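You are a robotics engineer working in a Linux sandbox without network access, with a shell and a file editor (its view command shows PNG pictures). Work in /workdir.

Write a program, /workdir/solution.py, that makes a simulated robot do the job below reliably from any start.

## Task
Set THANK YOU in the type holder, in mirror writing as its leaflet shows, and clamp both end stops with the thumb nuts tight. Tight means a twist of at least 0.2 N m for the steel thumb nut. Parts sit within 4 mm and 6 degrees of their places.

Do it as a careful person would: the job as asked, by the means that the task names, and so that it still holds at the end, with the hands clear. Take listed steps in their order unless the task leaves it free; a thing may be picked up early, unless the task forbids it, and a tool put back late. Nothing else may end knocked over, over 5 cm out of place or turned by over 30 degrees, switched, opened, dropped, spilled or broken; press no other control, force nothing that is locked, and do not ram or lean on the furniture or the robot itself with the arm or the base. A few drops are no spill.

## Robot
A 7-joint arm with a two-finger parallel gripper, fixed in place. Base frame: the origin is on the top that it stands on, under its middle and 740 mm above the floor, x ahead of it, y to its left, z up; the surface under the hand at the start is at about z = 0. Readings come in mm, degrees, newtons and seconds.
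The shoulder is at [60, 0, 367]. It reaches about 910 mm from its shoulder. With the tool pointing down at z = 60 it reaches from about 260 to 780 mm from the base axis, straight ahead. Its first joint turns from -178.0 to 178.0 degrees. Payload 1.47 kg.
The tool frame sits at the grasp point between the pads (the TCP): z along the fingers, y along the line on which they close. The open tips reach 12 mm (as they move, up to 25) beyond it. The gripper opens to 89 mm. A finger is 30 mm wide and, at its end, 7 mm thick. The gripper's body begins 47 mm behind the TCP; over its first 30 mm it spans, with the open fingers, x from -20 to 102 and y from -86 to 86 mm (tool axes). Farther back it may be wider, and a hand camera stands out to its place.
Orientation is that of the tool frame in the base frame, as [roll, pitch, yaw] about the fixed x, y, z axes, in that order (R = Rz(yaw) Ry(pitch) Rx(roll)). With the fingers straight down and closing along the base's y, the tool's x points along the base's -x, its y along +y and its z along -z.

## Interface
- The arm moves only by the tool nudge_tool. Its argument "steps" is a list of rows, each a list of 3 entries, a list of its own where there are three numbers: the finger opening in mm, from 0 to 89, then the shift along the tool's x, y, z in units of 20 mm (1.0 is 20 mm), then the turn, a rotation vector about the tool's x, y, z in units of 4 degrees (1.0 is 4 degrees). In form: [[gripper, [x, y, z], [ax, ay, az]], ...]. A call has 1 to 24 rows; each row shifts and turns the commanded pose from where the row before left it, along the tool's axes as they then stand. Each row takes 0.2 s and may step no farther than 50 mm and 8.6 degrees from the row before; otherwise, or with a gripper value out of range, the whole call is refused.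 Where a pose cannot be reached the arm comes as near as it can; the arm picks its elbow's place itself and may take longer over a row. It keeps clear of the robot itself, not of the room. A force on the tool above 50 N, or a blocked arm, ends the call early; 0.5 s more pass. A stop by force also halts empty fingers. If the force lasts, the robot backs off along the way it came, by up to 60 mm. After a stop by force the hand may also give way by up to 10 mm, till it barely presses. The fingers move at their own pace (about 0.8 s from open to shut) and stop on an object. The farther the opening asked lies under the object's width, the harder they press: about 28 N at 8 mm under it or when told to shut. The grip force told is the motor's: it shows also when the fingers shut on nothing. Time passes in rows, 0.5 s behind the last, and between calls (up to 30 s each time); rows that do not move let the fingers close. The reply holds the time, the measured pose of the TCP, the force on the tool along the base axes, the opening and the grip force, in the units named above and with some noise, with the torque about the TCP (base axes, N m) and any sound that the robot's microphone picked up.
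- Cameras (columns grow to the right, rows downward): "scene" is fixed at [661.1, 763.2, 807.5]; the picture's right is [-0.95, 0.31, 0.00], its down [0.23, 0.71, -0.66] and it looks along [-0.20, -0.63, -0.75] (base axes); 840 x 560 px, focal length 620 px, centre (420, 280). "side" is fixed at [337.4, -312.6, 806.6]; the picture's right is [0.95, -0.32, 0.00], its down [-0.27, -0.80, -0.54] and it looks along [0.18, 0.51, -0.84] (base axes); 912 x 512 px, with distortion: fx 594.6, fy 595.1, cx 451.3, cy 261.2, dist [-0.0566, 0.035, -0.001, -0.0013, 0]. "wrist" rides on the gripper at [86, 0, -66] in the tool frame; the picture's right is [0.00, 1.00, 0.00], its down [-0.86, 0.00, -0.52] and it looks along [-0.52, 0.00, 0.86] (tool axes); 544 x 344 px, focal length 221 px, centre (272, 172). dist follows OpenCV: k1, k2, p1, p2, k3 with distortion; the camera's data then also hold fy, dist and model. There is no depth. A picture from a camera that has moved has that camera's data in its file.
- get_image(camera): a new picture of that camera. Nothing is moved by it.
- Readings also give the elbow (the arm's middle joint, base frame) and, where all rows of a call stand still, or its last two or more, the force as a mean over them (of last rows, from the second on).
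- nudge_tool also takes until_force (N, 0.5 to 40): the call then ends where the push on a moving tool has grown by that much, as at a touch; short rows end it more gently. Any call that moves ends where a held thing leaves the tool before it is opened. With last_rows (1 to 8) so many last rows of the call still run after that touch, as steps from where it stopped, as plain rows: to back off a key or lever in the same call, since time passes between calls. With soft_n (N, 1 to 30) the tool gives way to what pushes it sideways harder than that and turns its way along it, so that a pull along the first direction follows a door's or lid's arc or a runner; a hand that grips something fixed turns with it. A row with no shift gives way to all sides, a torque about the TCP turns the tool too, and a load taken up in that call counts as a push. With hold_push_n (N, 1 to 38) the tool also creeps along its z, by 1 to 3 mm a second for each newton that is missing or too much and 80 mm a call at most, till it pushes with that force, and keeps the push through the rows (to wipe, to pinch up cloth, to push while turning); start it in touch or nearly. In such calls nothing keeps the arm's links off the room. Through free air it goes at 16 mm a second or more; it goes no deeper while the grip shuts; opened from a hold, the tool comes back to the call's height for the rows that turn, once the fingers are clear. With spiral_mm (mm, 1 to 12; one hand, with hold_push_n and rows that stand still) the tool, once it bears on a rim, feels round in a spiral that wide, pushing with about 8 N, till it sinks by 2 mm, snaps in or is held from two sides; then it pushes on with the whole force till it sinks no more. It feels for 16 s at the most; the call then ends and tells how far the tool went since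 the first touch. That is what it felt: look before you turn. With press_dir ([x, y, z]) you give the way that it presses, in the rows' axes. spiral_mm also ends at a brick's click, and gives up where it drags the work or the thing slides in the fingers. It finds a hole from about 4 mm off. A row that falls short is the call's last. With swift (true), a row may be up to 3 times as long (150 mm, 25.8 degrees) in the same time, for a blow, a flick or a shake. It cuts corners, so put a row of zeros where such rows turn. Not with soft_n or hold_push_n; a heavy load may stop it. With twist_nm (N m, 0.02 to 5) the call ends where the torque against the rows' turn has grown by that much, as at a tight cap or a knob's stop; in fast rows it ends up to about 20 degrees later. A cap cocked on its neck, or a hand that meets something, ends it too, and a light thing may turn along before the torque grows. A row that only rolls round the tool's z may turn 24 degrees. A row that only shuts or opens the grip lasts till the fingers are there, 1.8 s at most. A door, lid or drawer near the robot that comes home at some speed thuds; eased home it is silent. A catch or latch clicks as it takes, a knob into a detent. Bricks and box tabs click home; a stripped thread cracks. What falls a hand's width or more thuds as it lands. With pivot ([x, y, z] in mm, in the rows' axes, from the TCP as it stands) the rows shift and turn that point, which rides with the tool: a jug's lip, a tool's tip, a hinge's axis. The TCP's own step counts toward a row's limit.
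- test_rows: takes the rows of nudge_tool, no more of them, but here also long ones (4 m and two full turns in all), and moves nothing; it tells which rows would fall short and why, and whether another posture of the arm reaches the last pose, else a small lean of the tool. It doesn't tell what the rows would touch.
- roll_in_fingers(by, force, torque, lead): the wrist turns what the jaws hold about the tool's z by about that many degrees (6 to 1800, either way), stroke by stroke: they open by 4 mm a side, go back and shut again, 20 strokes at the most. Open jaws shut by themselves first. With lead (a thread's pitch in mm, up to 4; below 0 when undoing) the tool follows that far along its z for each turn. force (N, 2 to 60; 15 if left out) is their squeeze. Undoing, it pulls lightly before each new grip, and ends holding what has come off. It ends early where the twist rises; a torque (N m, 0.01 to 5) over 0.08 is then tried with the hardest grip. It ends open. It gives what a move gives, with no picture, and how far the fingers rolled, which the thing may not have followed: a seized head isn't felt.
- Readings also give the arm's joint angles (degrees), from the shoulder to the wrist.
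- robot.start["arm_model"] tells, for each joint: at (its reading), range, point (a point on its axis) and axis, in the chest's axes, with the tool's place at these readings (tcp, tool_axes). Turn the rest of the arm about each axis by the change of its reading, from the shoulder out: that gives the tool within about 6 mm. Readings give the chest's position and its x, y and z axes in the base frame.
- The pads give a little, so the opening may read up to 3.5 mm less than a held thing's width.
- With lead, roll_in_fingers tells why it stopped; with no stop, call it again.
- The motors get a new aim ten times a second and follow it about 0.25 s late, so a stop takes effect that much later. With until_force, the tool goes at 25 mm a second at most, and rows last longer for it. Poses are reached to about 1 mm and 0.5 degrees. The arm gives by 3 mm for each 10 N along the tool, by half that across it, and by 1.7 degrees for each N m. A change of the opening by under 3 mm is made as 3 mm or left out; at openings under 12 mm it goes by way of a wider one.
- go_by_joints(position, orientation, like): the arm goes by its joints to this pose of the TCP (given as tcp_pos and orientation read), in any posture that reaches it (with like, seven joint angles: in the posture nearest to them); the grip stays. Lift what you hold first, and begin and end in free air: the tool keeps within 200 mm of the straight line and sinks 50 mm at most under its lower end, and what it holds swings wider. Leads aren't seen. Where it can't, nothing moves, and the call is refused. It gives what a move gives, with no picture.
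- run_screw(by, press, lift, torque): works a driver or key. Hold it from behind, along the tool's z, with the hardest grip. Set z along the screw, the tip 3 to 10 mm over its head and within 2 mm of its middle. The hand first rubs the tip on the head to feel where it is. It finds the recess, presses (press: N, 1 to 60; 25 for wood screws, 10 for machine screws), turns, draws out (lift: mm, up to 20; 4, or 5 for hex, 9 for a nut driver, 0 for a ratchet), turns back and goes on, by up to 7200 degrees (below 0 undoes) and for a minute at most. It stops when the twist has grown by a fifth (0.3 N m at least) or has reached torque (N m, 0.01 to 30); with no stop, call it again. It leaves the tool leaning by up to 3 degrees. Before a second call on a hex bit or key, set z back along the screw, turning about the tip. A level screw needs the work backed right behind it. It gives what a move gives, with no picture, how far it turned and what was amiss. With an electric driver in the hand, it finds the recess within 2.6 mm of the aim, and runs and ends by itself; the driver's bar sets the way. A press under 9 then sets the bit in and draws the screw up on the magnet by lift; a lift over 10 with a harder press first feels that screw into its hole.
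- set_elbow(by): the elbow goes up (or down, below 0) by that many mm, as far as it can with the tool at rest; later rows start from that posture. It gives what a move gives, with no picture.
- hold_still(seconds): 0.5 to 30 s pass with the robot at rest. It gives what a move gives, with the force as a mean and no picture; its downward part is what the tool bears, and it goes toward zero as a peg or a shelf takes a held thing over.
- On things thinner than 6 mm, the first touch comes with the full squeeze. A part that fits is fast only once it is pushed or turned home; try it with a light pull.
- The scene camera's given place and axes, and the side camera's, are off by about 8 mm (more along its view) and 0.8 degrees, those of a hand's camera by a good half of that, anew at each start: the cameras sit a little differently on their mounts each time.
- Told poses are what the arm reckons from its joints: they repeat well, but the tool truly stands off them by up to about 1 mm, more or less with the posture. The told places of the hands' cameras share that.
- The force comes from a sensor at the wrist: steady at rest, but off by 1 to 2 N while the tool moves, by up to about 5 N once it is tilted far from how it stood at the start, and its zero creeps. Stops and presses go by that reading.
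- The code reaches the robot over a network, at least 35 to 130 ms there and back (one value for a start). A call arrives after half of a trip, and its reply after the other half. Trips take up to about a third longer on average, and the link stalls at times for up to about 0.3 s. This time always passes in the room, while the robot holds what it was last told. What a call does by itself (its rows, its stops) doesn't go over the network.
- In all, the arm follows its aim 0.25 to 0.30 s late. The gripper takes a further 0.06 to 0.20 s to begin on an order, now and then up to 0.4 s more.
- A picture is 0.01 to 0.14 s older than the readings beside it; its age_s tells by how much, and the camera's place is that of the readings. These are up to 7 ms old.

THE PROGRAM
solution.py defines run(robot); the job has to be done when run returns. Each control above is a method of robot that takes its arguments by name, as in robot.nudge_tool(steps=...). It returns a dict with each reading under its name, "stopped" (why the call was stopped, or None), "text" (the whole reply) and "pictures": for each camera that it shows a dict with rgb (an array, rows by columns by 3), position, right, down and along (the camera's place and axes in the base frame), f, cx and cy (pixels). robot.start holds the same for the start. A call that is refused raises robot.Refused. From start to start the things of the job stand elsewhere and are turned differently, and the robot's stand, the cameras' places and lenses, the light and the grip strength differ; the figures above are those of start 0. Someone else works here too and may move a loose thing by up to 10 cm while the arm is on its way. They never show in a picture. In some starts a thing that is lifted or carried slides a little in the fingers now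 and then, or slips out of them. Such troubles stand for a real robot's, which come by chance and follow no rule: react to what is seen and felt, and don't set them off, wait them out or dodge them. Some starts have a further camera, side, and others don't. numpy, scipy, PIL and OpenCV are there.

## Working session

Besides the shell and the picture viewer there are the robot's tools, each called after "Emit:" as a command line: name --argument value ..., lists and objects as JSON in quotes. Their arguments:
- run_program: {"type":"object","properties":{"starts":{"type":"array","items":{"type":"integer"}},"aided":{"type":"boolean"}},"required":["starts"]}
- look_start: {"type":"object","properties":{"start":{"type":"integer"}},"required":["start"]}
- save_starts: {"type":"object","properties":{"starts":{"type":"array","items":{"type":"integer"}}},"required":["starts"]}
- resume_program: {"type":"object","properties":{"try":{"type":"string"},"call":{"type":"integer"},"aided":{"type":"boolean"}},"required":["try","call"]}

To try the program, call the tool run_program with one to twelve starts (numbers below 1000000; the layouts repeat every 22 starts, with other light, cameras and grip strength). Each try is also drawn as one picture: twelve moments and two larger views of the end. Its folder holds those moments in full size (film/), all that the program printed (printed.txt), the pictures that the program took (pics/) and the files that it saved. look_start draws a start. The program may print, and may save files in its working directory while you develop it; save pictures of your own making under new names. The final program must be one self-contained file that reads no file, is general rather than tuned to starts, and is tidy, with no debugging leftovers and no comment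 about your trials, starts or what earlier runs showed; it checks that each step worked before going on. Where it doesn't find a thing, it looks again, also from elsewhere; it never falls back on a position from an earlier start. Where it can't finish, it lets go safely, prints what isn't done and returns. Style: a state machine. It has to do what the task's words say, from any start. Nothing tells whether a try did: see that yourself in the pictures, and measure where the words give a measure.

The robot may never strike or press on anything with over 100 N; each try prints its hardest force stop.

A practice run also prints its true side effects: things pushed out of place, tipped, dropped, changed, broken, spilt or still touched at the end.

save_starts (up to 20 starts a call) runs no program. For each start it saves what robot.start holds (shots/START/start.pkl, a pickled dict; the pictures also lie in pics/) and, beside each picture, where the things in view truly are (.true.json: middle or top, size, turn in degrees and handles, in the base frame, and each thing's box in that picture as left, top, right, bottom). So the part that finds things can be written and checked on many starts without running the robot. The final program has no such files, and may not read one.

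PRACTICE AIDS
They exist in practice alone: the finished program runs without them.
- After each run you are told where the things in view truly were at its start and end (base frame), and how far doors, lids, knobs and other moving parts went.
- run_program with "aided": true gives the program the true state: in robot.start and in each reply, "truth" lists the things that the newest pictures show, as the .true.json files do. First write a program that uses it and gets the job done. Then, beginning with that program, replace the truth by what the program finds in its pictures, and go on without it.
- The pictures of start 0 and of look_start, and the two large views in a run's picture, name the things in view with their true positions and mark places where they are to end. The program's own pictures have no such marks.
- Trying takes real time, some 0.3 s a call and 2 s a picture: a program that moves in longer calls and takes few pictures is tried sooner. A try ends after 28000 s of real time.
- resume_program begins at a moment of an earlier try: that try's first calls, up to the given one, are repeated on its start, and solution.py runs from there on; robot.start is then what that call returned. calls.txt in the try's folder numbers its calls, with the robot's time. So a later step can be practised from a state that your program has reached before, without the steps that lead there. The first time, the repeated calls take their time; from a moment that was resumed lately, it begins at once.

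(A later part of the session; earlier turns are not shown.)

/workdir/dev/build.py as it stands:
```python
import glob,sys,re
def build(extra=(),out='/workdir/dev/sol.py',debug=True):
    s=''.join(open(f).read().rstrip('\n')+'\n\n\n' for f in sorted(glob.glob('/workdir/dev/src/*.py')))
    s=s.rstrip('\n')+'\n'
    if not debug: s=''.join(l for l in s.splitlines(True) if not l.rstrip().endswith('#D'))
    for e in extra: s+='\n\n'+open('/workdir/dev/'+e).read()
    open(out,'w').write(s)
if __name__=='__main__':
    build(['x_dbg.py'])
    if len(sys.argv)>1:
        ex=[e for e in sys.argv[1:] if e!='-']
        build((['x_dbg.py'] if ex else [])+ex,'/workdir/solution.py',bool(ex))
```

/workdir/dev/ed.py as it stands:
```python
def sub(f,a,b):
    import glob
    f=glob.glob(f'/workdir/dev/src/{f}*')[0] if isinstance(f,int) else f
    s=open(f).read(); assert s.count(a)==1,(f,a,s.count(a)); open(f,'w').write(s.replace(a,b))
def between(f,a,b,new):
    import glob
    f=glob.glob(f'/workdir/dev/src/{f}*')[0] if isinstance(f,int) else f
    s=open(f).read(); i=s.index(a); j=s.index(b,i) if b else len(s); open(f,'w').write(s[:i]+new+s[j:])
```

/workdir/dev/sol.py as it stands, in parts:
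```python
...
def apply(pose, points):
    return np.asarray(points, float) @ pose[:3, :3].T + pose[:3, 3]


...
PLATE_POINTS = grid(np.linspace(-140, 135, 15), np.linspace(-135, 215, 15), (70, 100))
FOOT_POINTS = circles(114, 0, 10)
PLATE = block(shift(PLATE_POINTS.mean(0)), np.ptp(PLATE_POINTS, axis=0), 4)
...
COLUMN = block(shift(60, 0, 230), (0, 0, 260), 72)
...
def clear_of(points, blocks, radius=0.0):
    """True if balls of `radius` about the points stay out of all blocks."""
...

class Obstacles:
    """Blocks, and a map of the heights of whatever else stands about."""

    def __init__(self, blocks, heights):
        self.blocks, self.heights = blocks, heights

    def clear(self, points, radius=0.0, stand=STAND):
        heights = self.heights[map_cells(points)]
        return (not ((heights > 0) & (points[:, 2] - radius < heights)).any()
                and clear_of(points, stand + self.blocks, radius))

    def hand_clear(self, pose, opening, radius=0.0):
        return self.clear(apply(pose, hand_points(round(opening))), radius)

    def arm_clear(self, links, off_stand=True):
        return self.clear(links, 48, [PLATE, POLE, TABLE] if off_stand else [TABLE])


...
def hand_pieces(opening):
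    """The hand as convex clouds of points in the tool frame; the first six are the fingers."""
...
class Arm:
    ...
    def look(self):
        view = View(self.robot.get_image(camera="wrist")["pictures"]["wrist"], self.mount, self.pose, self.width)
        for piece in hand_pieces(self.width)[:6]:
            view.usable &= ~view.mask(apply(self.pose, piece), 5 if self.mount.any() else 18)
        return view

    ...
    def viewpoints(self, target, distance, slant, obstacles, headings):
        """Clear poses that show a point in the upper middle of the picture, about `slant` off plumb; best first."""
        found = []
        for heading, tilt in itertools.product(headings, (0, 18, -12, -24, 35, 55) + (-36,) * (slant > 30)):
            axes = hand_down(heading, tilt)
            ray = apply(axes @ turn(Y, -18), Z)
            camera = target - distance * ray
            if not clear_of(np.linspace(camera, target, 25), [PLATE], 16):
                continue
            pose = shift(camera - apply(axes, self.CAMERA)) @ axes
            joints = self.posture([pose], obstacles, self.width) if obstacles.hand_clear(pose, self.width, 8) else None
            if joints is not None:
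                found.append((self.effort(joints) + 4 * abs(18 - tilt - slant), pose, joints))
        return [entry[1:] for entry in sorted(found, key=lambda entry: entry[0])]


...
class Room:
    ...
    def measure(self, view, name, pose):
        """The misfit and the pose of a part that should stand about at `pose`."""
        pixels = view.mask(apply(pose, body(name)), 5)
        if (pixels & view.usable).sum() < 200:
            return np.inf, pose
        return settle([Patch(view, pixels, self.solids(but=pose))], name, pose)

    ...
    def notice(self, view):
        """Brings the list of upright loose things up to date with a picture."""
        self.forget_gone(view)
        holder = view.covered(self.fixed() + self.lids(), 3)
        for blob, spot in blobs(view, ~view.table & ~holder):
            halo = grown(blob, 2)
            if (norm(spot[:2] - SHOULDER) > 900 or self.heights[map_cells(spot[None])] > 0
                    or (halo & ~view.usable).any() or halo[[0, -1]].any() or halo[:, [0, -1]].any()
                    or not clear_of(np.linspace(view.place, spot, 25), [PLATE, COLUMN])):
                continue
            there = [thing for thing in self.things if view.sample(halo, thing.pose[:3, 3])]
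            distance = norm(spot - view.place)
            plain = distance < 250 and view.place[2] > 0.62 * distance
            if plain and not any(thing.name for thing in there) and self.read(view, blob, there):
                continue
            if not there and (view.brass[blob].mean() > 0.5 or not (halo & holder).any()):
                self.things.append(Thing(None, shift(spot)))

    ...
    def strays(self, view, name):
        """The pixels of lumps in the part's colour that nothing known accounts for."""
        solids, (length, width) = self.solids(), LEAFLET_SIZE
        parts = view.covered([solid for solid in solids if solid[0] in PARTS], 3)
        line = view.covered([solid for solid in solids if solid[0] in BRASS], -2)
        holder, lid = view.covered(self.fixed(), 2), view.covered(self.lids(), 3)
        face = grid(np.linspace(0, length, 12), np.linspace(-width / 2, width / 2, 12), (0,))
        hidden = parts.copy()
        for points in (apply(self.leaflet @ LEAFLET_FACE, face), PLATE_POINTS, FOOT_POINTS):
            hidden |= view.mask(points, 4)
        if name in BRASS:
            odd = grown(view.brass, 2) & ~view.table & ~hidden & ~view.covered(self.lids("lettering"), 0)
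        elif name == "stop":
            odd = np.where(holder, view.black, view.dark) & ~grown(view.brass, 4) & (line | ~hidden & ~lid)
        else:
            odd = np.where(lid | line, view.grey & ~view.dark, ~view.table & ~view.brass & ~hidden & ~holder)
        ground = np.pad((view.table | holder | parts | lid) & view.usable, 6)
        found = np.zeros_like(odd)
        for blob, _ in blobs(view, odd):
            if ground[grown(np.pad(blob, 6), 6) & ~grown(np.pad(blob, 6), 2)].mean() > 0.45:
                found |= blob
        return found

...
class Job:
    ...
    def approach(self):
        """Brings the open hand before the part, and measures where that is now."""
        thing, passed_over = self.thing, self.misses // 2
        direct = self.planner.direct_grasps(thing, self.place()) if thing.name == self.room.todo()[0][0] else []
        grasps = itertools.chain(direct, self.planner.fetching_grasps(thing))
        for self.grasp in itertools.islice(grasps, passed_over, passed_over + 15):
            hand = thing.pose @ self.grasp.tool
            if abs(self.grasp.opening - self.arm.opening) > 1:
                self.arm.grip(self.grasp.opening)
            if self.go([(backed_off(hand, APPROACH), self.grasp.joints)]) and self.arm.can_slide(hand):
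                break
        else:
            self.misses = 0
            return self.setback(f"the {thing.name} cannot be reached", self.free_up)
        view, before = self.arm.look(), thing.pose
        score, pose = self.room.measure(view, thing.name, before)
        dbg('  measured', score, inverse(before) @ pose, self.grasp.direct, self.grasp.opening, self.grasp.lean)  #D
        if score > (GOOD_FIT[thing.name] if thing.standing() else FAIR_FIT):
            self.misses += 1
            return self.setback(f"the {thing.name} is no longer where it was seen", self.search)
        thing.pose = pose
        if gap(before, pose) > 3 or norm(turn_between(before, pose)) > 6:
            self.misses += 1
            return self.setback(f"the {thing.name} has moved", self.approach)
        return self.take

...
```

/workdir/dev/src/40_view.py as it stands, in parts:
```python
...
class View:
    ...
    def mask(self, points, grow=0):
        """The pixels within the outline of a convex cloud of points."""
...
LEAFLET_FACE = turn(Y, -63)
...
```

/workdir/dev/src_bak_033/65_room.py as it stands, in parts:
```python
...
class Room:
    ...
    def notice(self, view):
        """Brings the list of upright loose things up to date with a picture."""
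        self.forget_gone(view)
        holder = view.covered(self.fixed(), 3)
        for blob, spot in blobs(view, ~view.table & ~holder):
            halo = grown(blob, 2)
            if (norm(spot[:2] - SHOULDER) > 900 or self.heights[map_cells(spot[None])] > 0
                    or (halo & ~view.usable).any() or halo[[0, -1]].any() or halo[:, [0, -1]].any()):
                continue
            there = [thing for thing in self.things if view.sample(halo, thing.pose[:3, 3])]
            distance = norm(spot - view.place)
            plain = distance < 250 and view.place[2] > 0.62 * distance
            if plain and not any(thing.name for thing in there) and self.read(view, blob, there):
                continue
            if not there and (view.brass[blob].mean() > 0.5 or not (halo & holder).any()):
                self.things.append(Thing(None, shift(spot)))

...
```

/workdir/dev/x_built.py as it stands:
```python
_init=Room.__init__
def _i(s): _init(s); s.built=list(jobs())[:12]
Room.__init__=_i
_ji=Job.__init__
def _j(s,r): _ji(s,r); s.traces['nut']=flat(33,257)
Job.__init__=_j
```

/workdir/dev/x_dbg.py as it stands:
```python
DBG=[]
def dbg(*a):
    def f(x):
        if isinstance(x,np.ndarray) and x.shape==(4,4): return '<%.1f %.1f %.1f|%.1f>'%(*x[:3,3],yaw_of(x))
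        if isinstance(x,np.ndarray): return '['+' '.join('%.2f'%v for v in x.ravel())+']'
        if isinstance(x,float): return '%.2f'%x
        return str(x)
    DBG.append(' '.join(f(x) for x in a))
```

View /workdir/dev/a.png

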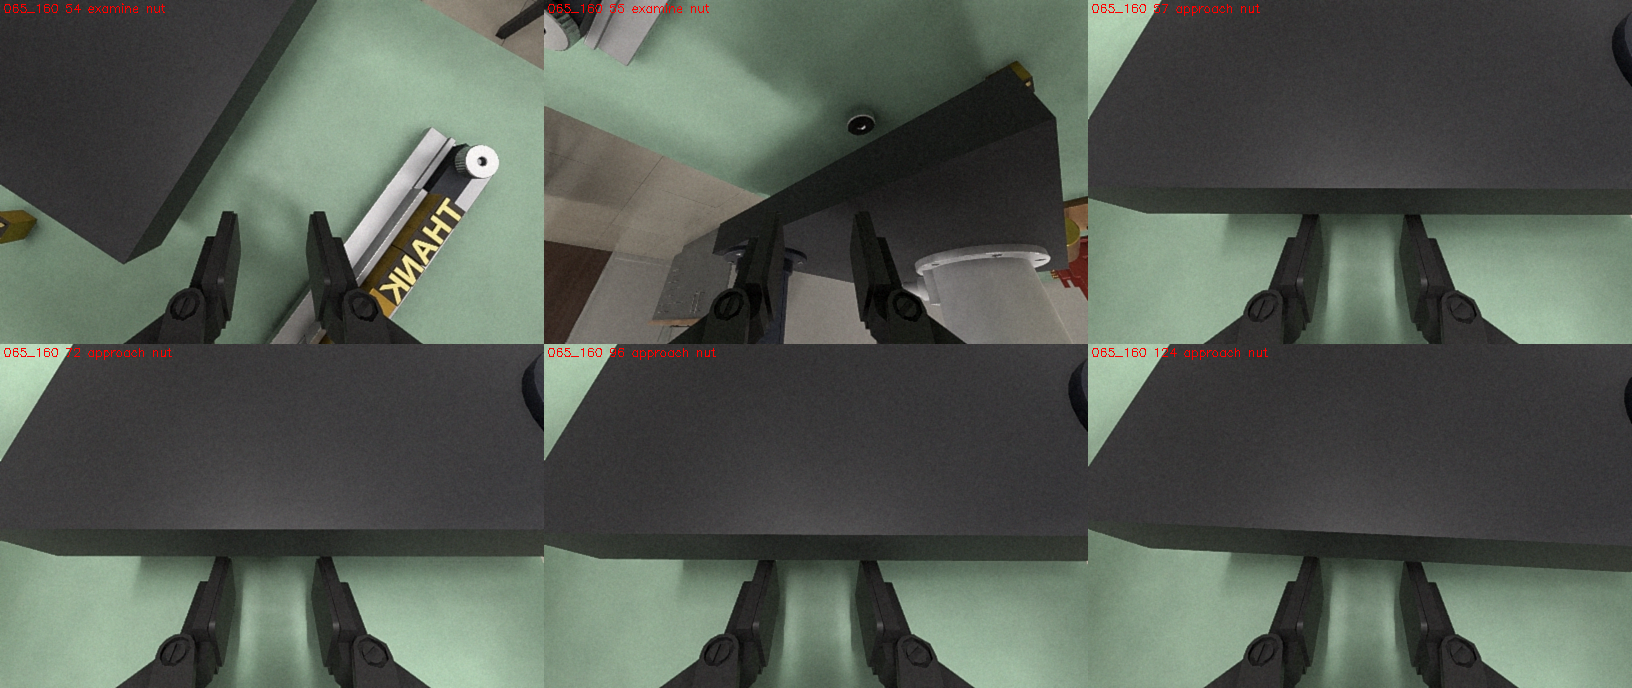

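```bash
cd /workdir/dev; grep -n "def mask" -A 16 src/40_view.py; grep -n "usable" src/40_view.py src/45_holder.py; cat > /tmp/e12.py <<'EOF'
import sys; sys.path.insert(0,'/workdir/dev')
from ed import *
sub(30,'''class Obstacles:
''','''def in_sight(eye, point, margin=0.0):
    """True if the robot's plate doesn't hide the point."""
    return clear_of(np.linspace(eye, point, 25), [PLATE], margin)


class Obstacles:
''')
sub(60,"if not clear_of(np.linspace(camera, target, 25), [PLATE], 16):","if not in_sight(camera, target, 16):")
sub(60,"""        for piece in hand_pieces(self.width)[:6]:
""","""        view.usable &= ~view.mask(PLATE_POINTS, 3)
        for piece in hand_pieces(self.width)[:6]:
""")
sub(65,""" or halo[:, [0, -1]].any()
                    or not clear_of(np.linspace(view.place, spot, 25), [PLATE, COLUMN])):""",""" or halo[:, [0, -1]].any()):""")
sub(65,"""        hidden = parts.copy()
        for points in (apply(self.leaflet @ LEAFLET_FACE, face), PLATE_POINTS, FOOT_POINTS):
            hidden |= view.mask(points, 4)
""","""        hidden = parts | view.mask(apply(self.leaflet @ LEAFLET_FACE, face), 4) | view.mask(FOOT_POINTS, 4)
""")
sub(80,"""        score, pose = self.room.measure(view, thing.name, before)
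""","""        if not in_sight(view.place, before[:3, 3]):
            return self.take
        score, pose = self.room.measure(view, thing.name, before)
""")
sub(80,'''"""Brings the open hand before the part, and measures where that is now."""''','''"""Brings the open hand before the part and, unless that is hidden from there, measures where it is now."""''')
EOF
python3 /tmp/e12.py; python3 build.py x_tap.py x_built.py
```

```text
60:    def mask(self, points, grow=0):
61-        """The pixels within the outline of a convex cloud of points."""
62-        image = np.zeros(self.usable.shape, np.uint8)
63-        ahead = points[(points - self.place) @ self.pose[:3, 2] > 1]
64-        if len(ahead):
65-            hull = cv2.convexHull(np.rint(self.project(ahead)).clip(-9000, 9000).astype(np.int32))
66-            cv2.fillConvexPoly(image, hull, 1)
67-            if grow:
68-                cv2.polylines(image, [hull], True, int(grow > 0), 2 * abs(grow))
69-        return image > 0
70-
71-    def covered(self, solids, grow):
72-        """The pixels that show any of these (name, pose)."""
73-        pixels = np.zeros_like(self.usable)
74-        for name, pose in solids:
75-            pixels |= self.mask(apply(pose, body(name, 3 if name in PARTS else 6)), grow)
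76-        return pixels
src/40_view.py:36:        self.usable = np.ones(red.shape, bool)
src/40_view.py:58:        return layer[row, column] * (inside & self.usable[row, column])
src/40_view.py:62:        image = np.zeros(self.usable.shape, np.uint8)
src/40_view.py:73:        pixels = np.zeros_like(self.usable)
src/40_view.py:105:        seen = sum(v.sample(v.usable, outer).mean(1) for v in views)
src/45_holder.py:77:                    paleness, view.grey, view.usable & ~view.brass)
```

Emit:
resume_program --try "064_start160" --call 640 --aided true

```text
start 160: the program ran to its end; ended at 1422 s after 177 calls; force stops 0; side effects: none; picture: runs/066_start160/film.png
truly, at the start (base frame, mm): type holder middle [88.0, 366.0, 19.0], turned -6.0 degrees; letter t type middle [133.0, 495.0, 12.0], turned 78.0 degrees; letter h type middle [389.0, 132.0, 12.0], turned -27.0 degrees; letter a type middle [195.0, 475.0, 12.0], turned 45.0 degrees; letter n type middle [224.0, 171.0, 12.0], turned 114.0 degrees; letter k type middle [215.0, 724.0, 12.0], turned -132.0 degrees; brass space middle [137.0, 224.0, 10.0], turned 123.0 degrees; letter y type middle [347.0, 494.0, 12.0], turned 65.0 degrees; letter o type middle [298.0, 379.0, 12.0], turned -35.0 degrees; letter u type middle [26.0, 665.0, 12.0], turned 110.0 degrees; black end stop middle [276.0, 589.0, 8.0], turned -103.0 degrees; black end stop middle [334.0, 285.0, 8.0], turned 145.0 degrees; steel thumb nut middle [102.0, 636.0, 7.0], turned -122.0 degrees; steel thumb nut middle [244.0, 225.0, 7.0], turned 112.0 degrees; type leaflet middle [514.0, 405.0, 133.0], turned -93.0 degrees; letter r type middle [220.0, 80.0, 12.0], turned -90.0 degrees
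truly, at the end (base frame, mm): type holder middle [88.0, 366.0, 19.0], turned -6.0 degrees; letter t type middle [21.0, 374.0, 32.0], turned 174.0 degrees; letter h type middle [37.0, 371.0, 32.0], turned 174.0 degrees; letter a type middle [54.0, 369.0, 32.0], turned 174.0 degrees; letter n type middle [72.0, 368.0, 32.0], turned -6.0 degrees; letter k type middle [89.0, 366.0, 32.0], turned 174.0 degrees; brass space middle [104.0, 364.0, 30.0], turned 174.0 degrees; letter y type middle [120.0, 362.0, 32.0], turned 174.0 degrees; letter o type middle [138.0, 360.0, 32.0], turned 174.0 degrees; letter u type middle [155.0, 359.0, 32.0], turned 174.0 degrees; black end stop middle [190.0, 354.0, 20.0], turned -6.0 degrees; black end stop middle [-13.0, 377.0, 19.0], turned 173.0 degrees; steel thumb nut middle [-24.0, 476.0, 7.0], turned -21.0 degrees; steel thumb nut middle [-26.0, 379.0, 33.0], turned 118.0 degrees; letter v type middle [150.0, 140.0, 12.0], turned -90.0 degrees; letter e type middle [220.0, 665.0, 12.0], turned -87.0 degrees
Not done: T, H, A, N, K, space, Y, O, U, stop, stop, nut, nut; the T has left its place.
On the way: the nut cannot be reached (1x).
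On the way: the nut lies awkwardly (1x).
On the way: the nut does not go into its place (1x).
12 nut cannot be reached; 12 nut does not go into its place; GIVE UP T has left its place
```

```bash
cd /workdir; ls runs | tail -15; ls runs/066_start160; cat runs/066_start160/dbg.txt | cut -c1-220 | head -120
```

```text
062_start22001
062_start22002
062_start22003
062_start22004
062_start22005
062_start22006
062_start22007
062_start22008
062_start22009
062_start22010
062_start22011
063_start22006
064_start160
065_start160
066_start160
calls.txt
dbg.txt
end.pkl
film
film.png
log.pkl
pics
printed.txt
solution.py
survey None <172.9 355.5 118.7|167.4>
  pic 0 call 3
  leaflet <412.0 401.0 0.0|-3.0> 0.97
  pic 1 call 5
  pic 2 call 7
  pic 3 call 9
  pic 4 call 11
  pic 5 call 13
  holder <87.2 361.5 0.0|-4.9> 0.91 5
calibrate None <453.6 -145.9 330.2|69.4>
  pic 6 call 16
  pic 7 call 18
  pic 8 call 20
  pic 9 call 22
  calibrated [-0.66 -5.11 3.78 -0.01 -0.08 -0.22] <88.0 365.6 0.0|-6.4> 0.32 4
  lid <535.9 24.0 0.0|83.0> 1.02
inspect None <104.5 310.3 136.1|-159.8>
  look at <43.2 182.5 10.0|0.0> 1
inspect None <104.5 310.3 136.1|-159.8>
  look at <43.2 182.5 10.0|0.0> 2
inspect None <104.5 310.3 136.1|-159.8>
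  look at <43.2 182.5 10.0|0.0> 3
inspect None <104.5 310.3 136.1|-159.8>
  look at <147.6 137.7 10.0|0.0> 1
  pic 10 call 24
inspect None <149.5 142.3 141.2|59.9>
    read V <150.2 139.5 11.5|-89.7> 0.30 0.40
    read R <220.3 79.3 11.5|-89.3> 0.24 0.50
  look at <219.2 667.3 10.0|0.0> 1
  pic 11 call 26
inspect None <218.9 634.4 105.9|90.0>
    read E <219.7 664.9 11.5|-87.0> 0.22 0.64
  things None[43, 183] V[150, 140] R[220, 79] E[220, 665]
choose None <218.9 634.4 105.9|90.0>
search nut <218.9 634.4 105.9|90.0>
  pic 12 call 28
  pic 13 call 30
  stray [21.00 369.00 40.00] 0.63
  pic 14 call 32
  pic 15 call 34
  pic 16 call 36
  pic 17 call 38
  pic 18 call 40
  stray [149.00 361.00 40.00] 1.33
  stray [37.00 373.00 32.00] 1.06
  stray [41.00 197.00 25.00] 0.89
  stray [150.50 359.50 40.00] 1.32
  stray [38.00 374.50 25.00] 1.02
  stray [338.00 -180.50 12.00] 0.92
  pic 19 call 43
  pic 20 call 45
  stray [44.50 184.10 12.00] 0.72
examine nut <9.4 255.2 126.1|110.5>
  pic 21 call 47
! examined nut <40.8 188.7 17.0|120.7> [0.34 -0.00 0.94] 0.56 1
examine nut <23.5 242.0 132.9|110.7>
  pic 22 call 49
  pic 23 call 51
  pic 24 call 53
! examined nut <145.7 364.4 13.0|90.0> [1.00 -0.00 0.00] 0.96 3
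! examined nut <150.9 358.6 13.0|171.5> [1.00 0.00 -0.00] 0.96 3
examine nut <140.0 353.9 119.1|40.5>
  pic 25 call 55
  pic 26 call 57
  pic 27 call 59
! examined nut <35.3 372.2 13.0|0.0> [-1.00 0.00 -0.00] 0.99 3
! examined nut <34.6 376.1 13.0|34.9> [1.00 0.00 0.00] 0.98 3
examine nut <44.6 382.0 110.1|-129.4>
  pic 28 call 61
! examined nut <46.7 174.6 13.0|0.0> [-1.00 -0.00 0.00] 0.69 1
! examined nut <46.6 175.0 13.0|0.0> [-1.00 0.00 0.00] 0.62 1
inspect nut <20.1 254.3 145.5|110.4>
  things V[150, 140] R[220, 79] E[220, 665] nut[47, 175]
choose nut <20.1 254.3 145.5|110.4>
approach nut <20.1 254.3 145.5|110.4>
! 12 the nut cannot be reached
free_up nut <20.1 254.3 145.5|110.4>
search nut <20.1 254.3 145.5|110.4>
  pic 29 call 63
  pic 30 call 65
  pic 31 call 67
  stray [42.62 186.99 12.00] 1.31
  stray [44.12 187.49 12.00] 1.28
  pic 32 call 69
  pic 33 call 71
  stray [43.62 183.59 12.00] 0.84
  stray [34.92 232.89 40.00] 0.56
examine nut <44.4 244.2 126.2|91.8>
  pic 34 call 73
! examined nut <41.2 196.0 22.8|120.8> [0.33 -0.00 0.94] 0.64 1
! examined nut <41.2 197.0 23.7|120.6> [0.33 0.00 0.95] 0.64 1
examine nut <41.5 245.5 132.9|92.0>
  pic 35 call 75
  pic 36 call 77
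  pic 37 call 79
  stray [45.32 192.89 18.00] 1.18
! examined nut <43.1 181.5 6.5|0.0> [0.00 0.00 1.00] 0.67 3
! examined nut <43.1 181.4 6.5|0.0> [0.00 0.00 1.00] 0.68 3
inspect nut <42.6 241.9 145.0|46.8>
  things V[150, 140] R[220, 79] E[220, 665] nut[43, 181]
choose nut <42.6 241.9 145.0|46.8>
approach nut <42.6 241.9 145.0|46.8>
  pic 38 call 85
take nut <42.7 238.2 57.2|-89.8>
! 12 the nut lies awkwardly
set_down nut <43.3 238.8 57.9|-89.8>
  stopped nudge_tool stopped in row 20: the force on the tool changed by as much as [39.1, 509.1, 28.8] [-0.3, -0.6, 1.4]
  put <25.0 500.8 6.4|-59.8> [0.00 -0.00 1.00]
examine nut <74.7 529.1 57.7|-150.2>
  pic 39 call 100
  pic 40 call 102
  pic 41 call 104
  stray [25.83 501.60 12.00] 1.96
  stray [37.83 540.00 50.00] 0.72
  stray [-7.77 480.00 50.00] 0.63
! examined nut <26.3 502.4 6.5|0.0> [0.00 0.00 1.00] 0.53 3
inspect nut <25.0 489.5 85.2|89.7>
  things V[150, 140] R[220, 79] E[220, 665] nut[26, 502]
choose nut <25.0 489.5 85.2|89.7>
approach nut <25.0 489.5 85.2|89.7>
```

```bash
cd /workdir/dev; diff -r src src_bak_061; cat x_built.py; cat build.py
```

```text
diff -r src/30_arm.py src_bak_061/30_arm.py
41,45d40
< def in_sight(eye, point, margin=0.0):
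<     """True if the robot's plate doesn't hide the point."""
<     return clear_of(np.linspace(eye, point, 25), [PLATE], margin)
< 
< 
113,114c108,109
<     def solve(self, goal, near=None, swivel=0):
<         """Joint angles for a tool pose, near the given ones or with the elbow up and swivelled so far; else None."""
---
>     def solve(self, goal, near=None):
>         """Joint angles for a tool pose, with the elbow up; None if there are none."""
121c116
<             joints = np.array([bearing - swivel, 20, swivel, 115, 0, 45, wrap(bearing - yaw_of(goal))])
---
>             joints = np.array([bearing, 20, 0, 115, 0, 45, wrap(bearing - yaw_of(goal))])
diff -r src/60_robot.py src_bak_061/60_robot.py
87d86
<         view.usable &= ~view.mask(PLATE_POINTS, 3)
92c91
<     def posture(self, poses, obstacles, opening, swivel=0):
---
>     def posture(self, poses, obstacles, opening):
98c97
<             joints = self.kinematics.solve(pose, found[-1], swivel)
---
>             joints = self.kinematics.solve(pose, found[-1])
188c187
<         for heading, tilt in itertools.product(headings, (0, 18, -12, -24, 35, 55) + (-36,) * (slant > 30)):
---
>         for heading, tilt in itertools.product(headings, (0, 18, -12, -24, 35, 55)):
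192c191
<             if not in_sight(camera, target, 16):
---
>             if not clear_of(np.linspace(camera, target, 25), [PLATE], 16):
diff -r src/65_room.py src_bak_061/65_room.py
105c105,106
<                     or (halo & ~view.usable).any() or halo[[0, -1]].any() or halo[:, [0, -1]].any()):
---
>                     or (halo & ~view.usable).any() or halo[[0, -1]].any() or halo[:, [0, -1]].any()
>                     or not clear_of(np.linspace(view.place, spot, 25), [PLATE, COLUMN])):
134c135,137
<         hidden = parts | view.mask(apply(self.leaflet @ LEAFLET_FACE, face), 4) | view.mask(FOOT_POINTS, 4)
---
>         hidden = parts.copy()
>         for points in (apply(self.leaflet @ LEAFLET_FACE, face), PLATE_POINTS, FOOT_POINTS):
>             hidden |= view.mask(points, 4)
diff -r src/70_plans.py src_bak_061/70_plans.py
8d7
< SWIVELS = (0, 35, -35, 55, -55)  # of the elbow; to the side, it lets the hand point back at the robot
118c117
<     def reach_for(self, thing, tool, obstacles, lean, direct, swivel=0):
---
>     def reach_for(self, thing, tool, obstacles, lean, direct):
124c123
<                     joints = self.arm.posture(approach(hand), obstacles, width + play, swivel)
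---
>                     joints = self.arm.posture(approach(hand), obstacles, width + play)
142c141
<     def fetching_grasps(self, thing, most_turns=2, swivels=SWIVELS):
---
>     def fetching_grasps(self, thing, most_turns=2):
149,150c148
<         options.sort(key=lambda entry: entry[0])
<         for depths, swivel, (_, frame, lean) in itertools.product(GRIP_DEPTHS, swivels, options):
---
>         for depths, (_, frame, lean) in itertools.product(GRIP_DEPTHS, sorted(options, key=lambda entry: entry[0])):
157c155
<                     grasp = self.reach_for(thing, tool, obstacles, lean, False, swivel)
---
>                     grasp = self.reach_for(thing, tool, obstacles, lean, False)
176c174
<         return any(self.fetching_grasps(thing, turns - 1, (0,)) if turns else self.direct_grasps(thing, place))
---
>         return any(self.fetching_grasps(thing, turns - 1) if turns else self.direct_grasps(thing, place))
diff -r src/80_job.py src_bak_061/80_job.py
68c68
<                    for more in (0, 35, 70, 110)):
---
>                    for more in (0, 35, 70)):
256,259d255
<             # The robot's plate hides what has rolled under it from above.
<             under = np.r_[np.clip(near, PLATE_POINTS.min(0) + 25, PLATE_POINTS.max(0) - 25)[:2], 0]
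<             if norm(under - near) < 220:
<                 self.leads[:0] = self.room.find_strays(self.views_round(under, 220, 4, slant=50), name, under, 90)
312c308
<         """Brings the open hand before the part and, unless that is hidden from there, measures where it is now."""
---
>         """Brings the open hand before the part, and measures where that is now."""
326,327d321
<         if not in_sight(view.place, before[:3, 3]):
<             return self.take
_init=Room.__init__
def _i(s): _init(s); s.built=list(jobs())[:12]
Room.__init__=_i
_ji=Job.__init__
def _j(s,r): _ji(s,r); s.traces['nut']=flat(33,257)
Job.__init__=_j
import glob,sys,re
def build(extra=(),out='/workdir/dev/sol.py',debug=True):
    s=''.join(open(f).read().rstrip('\n')+'\n\n\n' for f in sorted(glob.glob('/workdir/dev/src/*.py')))
    s=s.rstrip('\n')+'\n'
    if not debug: s=''.join(l for l in s.splitlines(True) if not l.rstrip().endswith('#D'))
    for e in extra: s+='\n\n'+open('/workdir/dev/'+e).read()
    open(out,'w').write(s)
if __name__=='__main__':
    build(['x_dbg.py'])
    if len(sys.argv)>1:
        ex=[e for e in sys.argv[1:] if e!='-']
        build((['x_dbg.py'] if ex else [])+ex,'/workdir/solution.py',bool(ex))
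```

```bash
cd /workdir; sed -n 120,200p runs/066_start160/dbg.txt | cut -c1-220; echo; grep -n "calibrated\|holder" runs/064_start160/dbg.txt | head; cat runs/066_start160/printed.txt | tail -20
```

```text
approach nut <25.0 489.5 85.2|89.7>
  pic 42 call 108
  measured 0.45 <0.6 0.2 0.0|0.0> True 42.00 0
take nut <25.9 503.0 78.8|90.0>
  pic 43 call 112
  gripped 0.80 0.57 [-0.60 0.26 0.00]
carry nut <27.2 502.2 72.7|90.0>
  pic 44 call 115
  slide 0 0.75
  holder <-1.2 0.2 0.0|0.1>
insert_nut nut <-26.9 378.0 85.5|173.5>
  stopped nudge_tool stopped in row 4: the force on the tool changed by as much as  [-27.9, 378.4, 67.7] [0.1, -0.3, 0.7]
  down [0.05 -0.10 12.90] [0.10 -0.30 0.70]
  stopped nudge_tool stopped in row 5: the force on the tool changed by as much as  [-27.9, 378.4, 67.7] [-0.1, -0.3, 1.0]
  down [0.05 -0.10 12.90] [-0.10 -0.30 1.00]
! felt nut [-2.29 -1.73 10.90] None
  stopped nudge_tool stopped in row 3: the force on the tool changed by as much as  [-24.6, 378.3, 65.6] [0.1, -0.7, 1.2]
  down [-3.20 -0.40 10.80] [0.10 -0.70 1.20]
! felt nut [-1.34 1.38 10.00] None
  stopped nudge_tool stopped in row 3: the force on the tool changed by as much as  [-27.5, 375.4, 65.2] [0.7, 0.6, 1.4]
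  down [-0.79 2.69 10.41] [0.70 0.60 1.40]
! felt nut [-1.04 -0.26 9.80] None
  stopped nudge_tool stopped in row 4: the force on the tool changed by as much as  [-26.5, 377.2, 65.0] [0.3, 0.1, 2.0]
  down [-1.47 0.86 10.20] [0.30 0.10 2.00]
withdraw nut <-26.5 377.2 65.0|174.2>
! 12 the nut does not go into its place
set_down nut <-27.3 377.0 85.6|174.2>
  stopped nudge_tool stopped in row 20: the force on the tool changed by as much as [-25.5, 475.6, 25.5] [0.1, 0.0, 0.1]
  put <-24.9 475.8 4.2|84.3> [0.00 0.00 1.00]
examine nut <-25.4 474.4 75.1|174.3>
  pic 45 call 131
  pic 46 call 133
  pic 47 call 135
  stray [-24.11 476.60 12.00] 1.91
  stray [-62.51 462.20 50.00] 0.65
  stray [-2.51 510.20 50.00] 0.64
! examined nut <-24.0 476.2 6.5|0.0> [0.00 0.00 1.00] 0.53 3
inspect nut <-27.4 464.5 82.5|79.1>
  things V[150, 140] R[220, 79] E[220, 665] nut[-24, 476]
choose nut <-27.4 464.5 82.5|79.1>
review nut <-27.4 464.5 82.5|79.1>
  pic 48 call 137
  pic 49 call 139
  pic 50 call 141
  pic 51 call 143
  pic 52 call 145
  pic 53 call 147
  pic 54 call 149
  pic 55 call 151
  pic 56 call 153
  pic 57 call 155
  pic 58 call 157
  pic 59 call 159
  pic 60 call 161
  pic 61 call 163
  pic 62 call 165
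  pic 63 call 167
  pic 64 call 169
  pic 65 call 171
  pic 66 call 173
  pic 67 call 175
  review 20 [False, False, False, False, False, True, False, False, False, True, True, False]
! GIVE UP the T has left its place
END clock 1421.80 calls 177 pics 68 cpu 122.55

9:  holder <88.0 360.0 0.0|174.8> 1.03 5
15:  calibrated [-0.95 -4.60 4.19 0.02 0.00 -0.36] <87.8 365.5 0.0|173.7> 0.42 4
70:  holder <0.2 -0.3 0.0|0.1>
89:  holder <-0.0 -0.2 0.0|0.0>
174:  holder <0.0 0.3 0.0|-0.1>
191:  holder <0.0 0.0 0.0|0.1>
227:  holder <0.0 -0.0 0.0|-0.1>
263:  holder <-0.0 -0.0 0.0|-0.0>
349:  holder <0.0 -0.0 0.0|-0.1>
366:  holder <0.3 0.1 0.0|0.1>
Not done: T, H, A, N, K, space, Y, O, U, stop, stop, nut, nut; the T has left its place.
On the way: the nut cannot be reached (1x).
On the way: the nut lies awkwardly (1x).
On the way: the nut does not go into its place (1x).
12 nut cannot be reached; 12 nut does not go into its place; GIVE UP T has left its place
```

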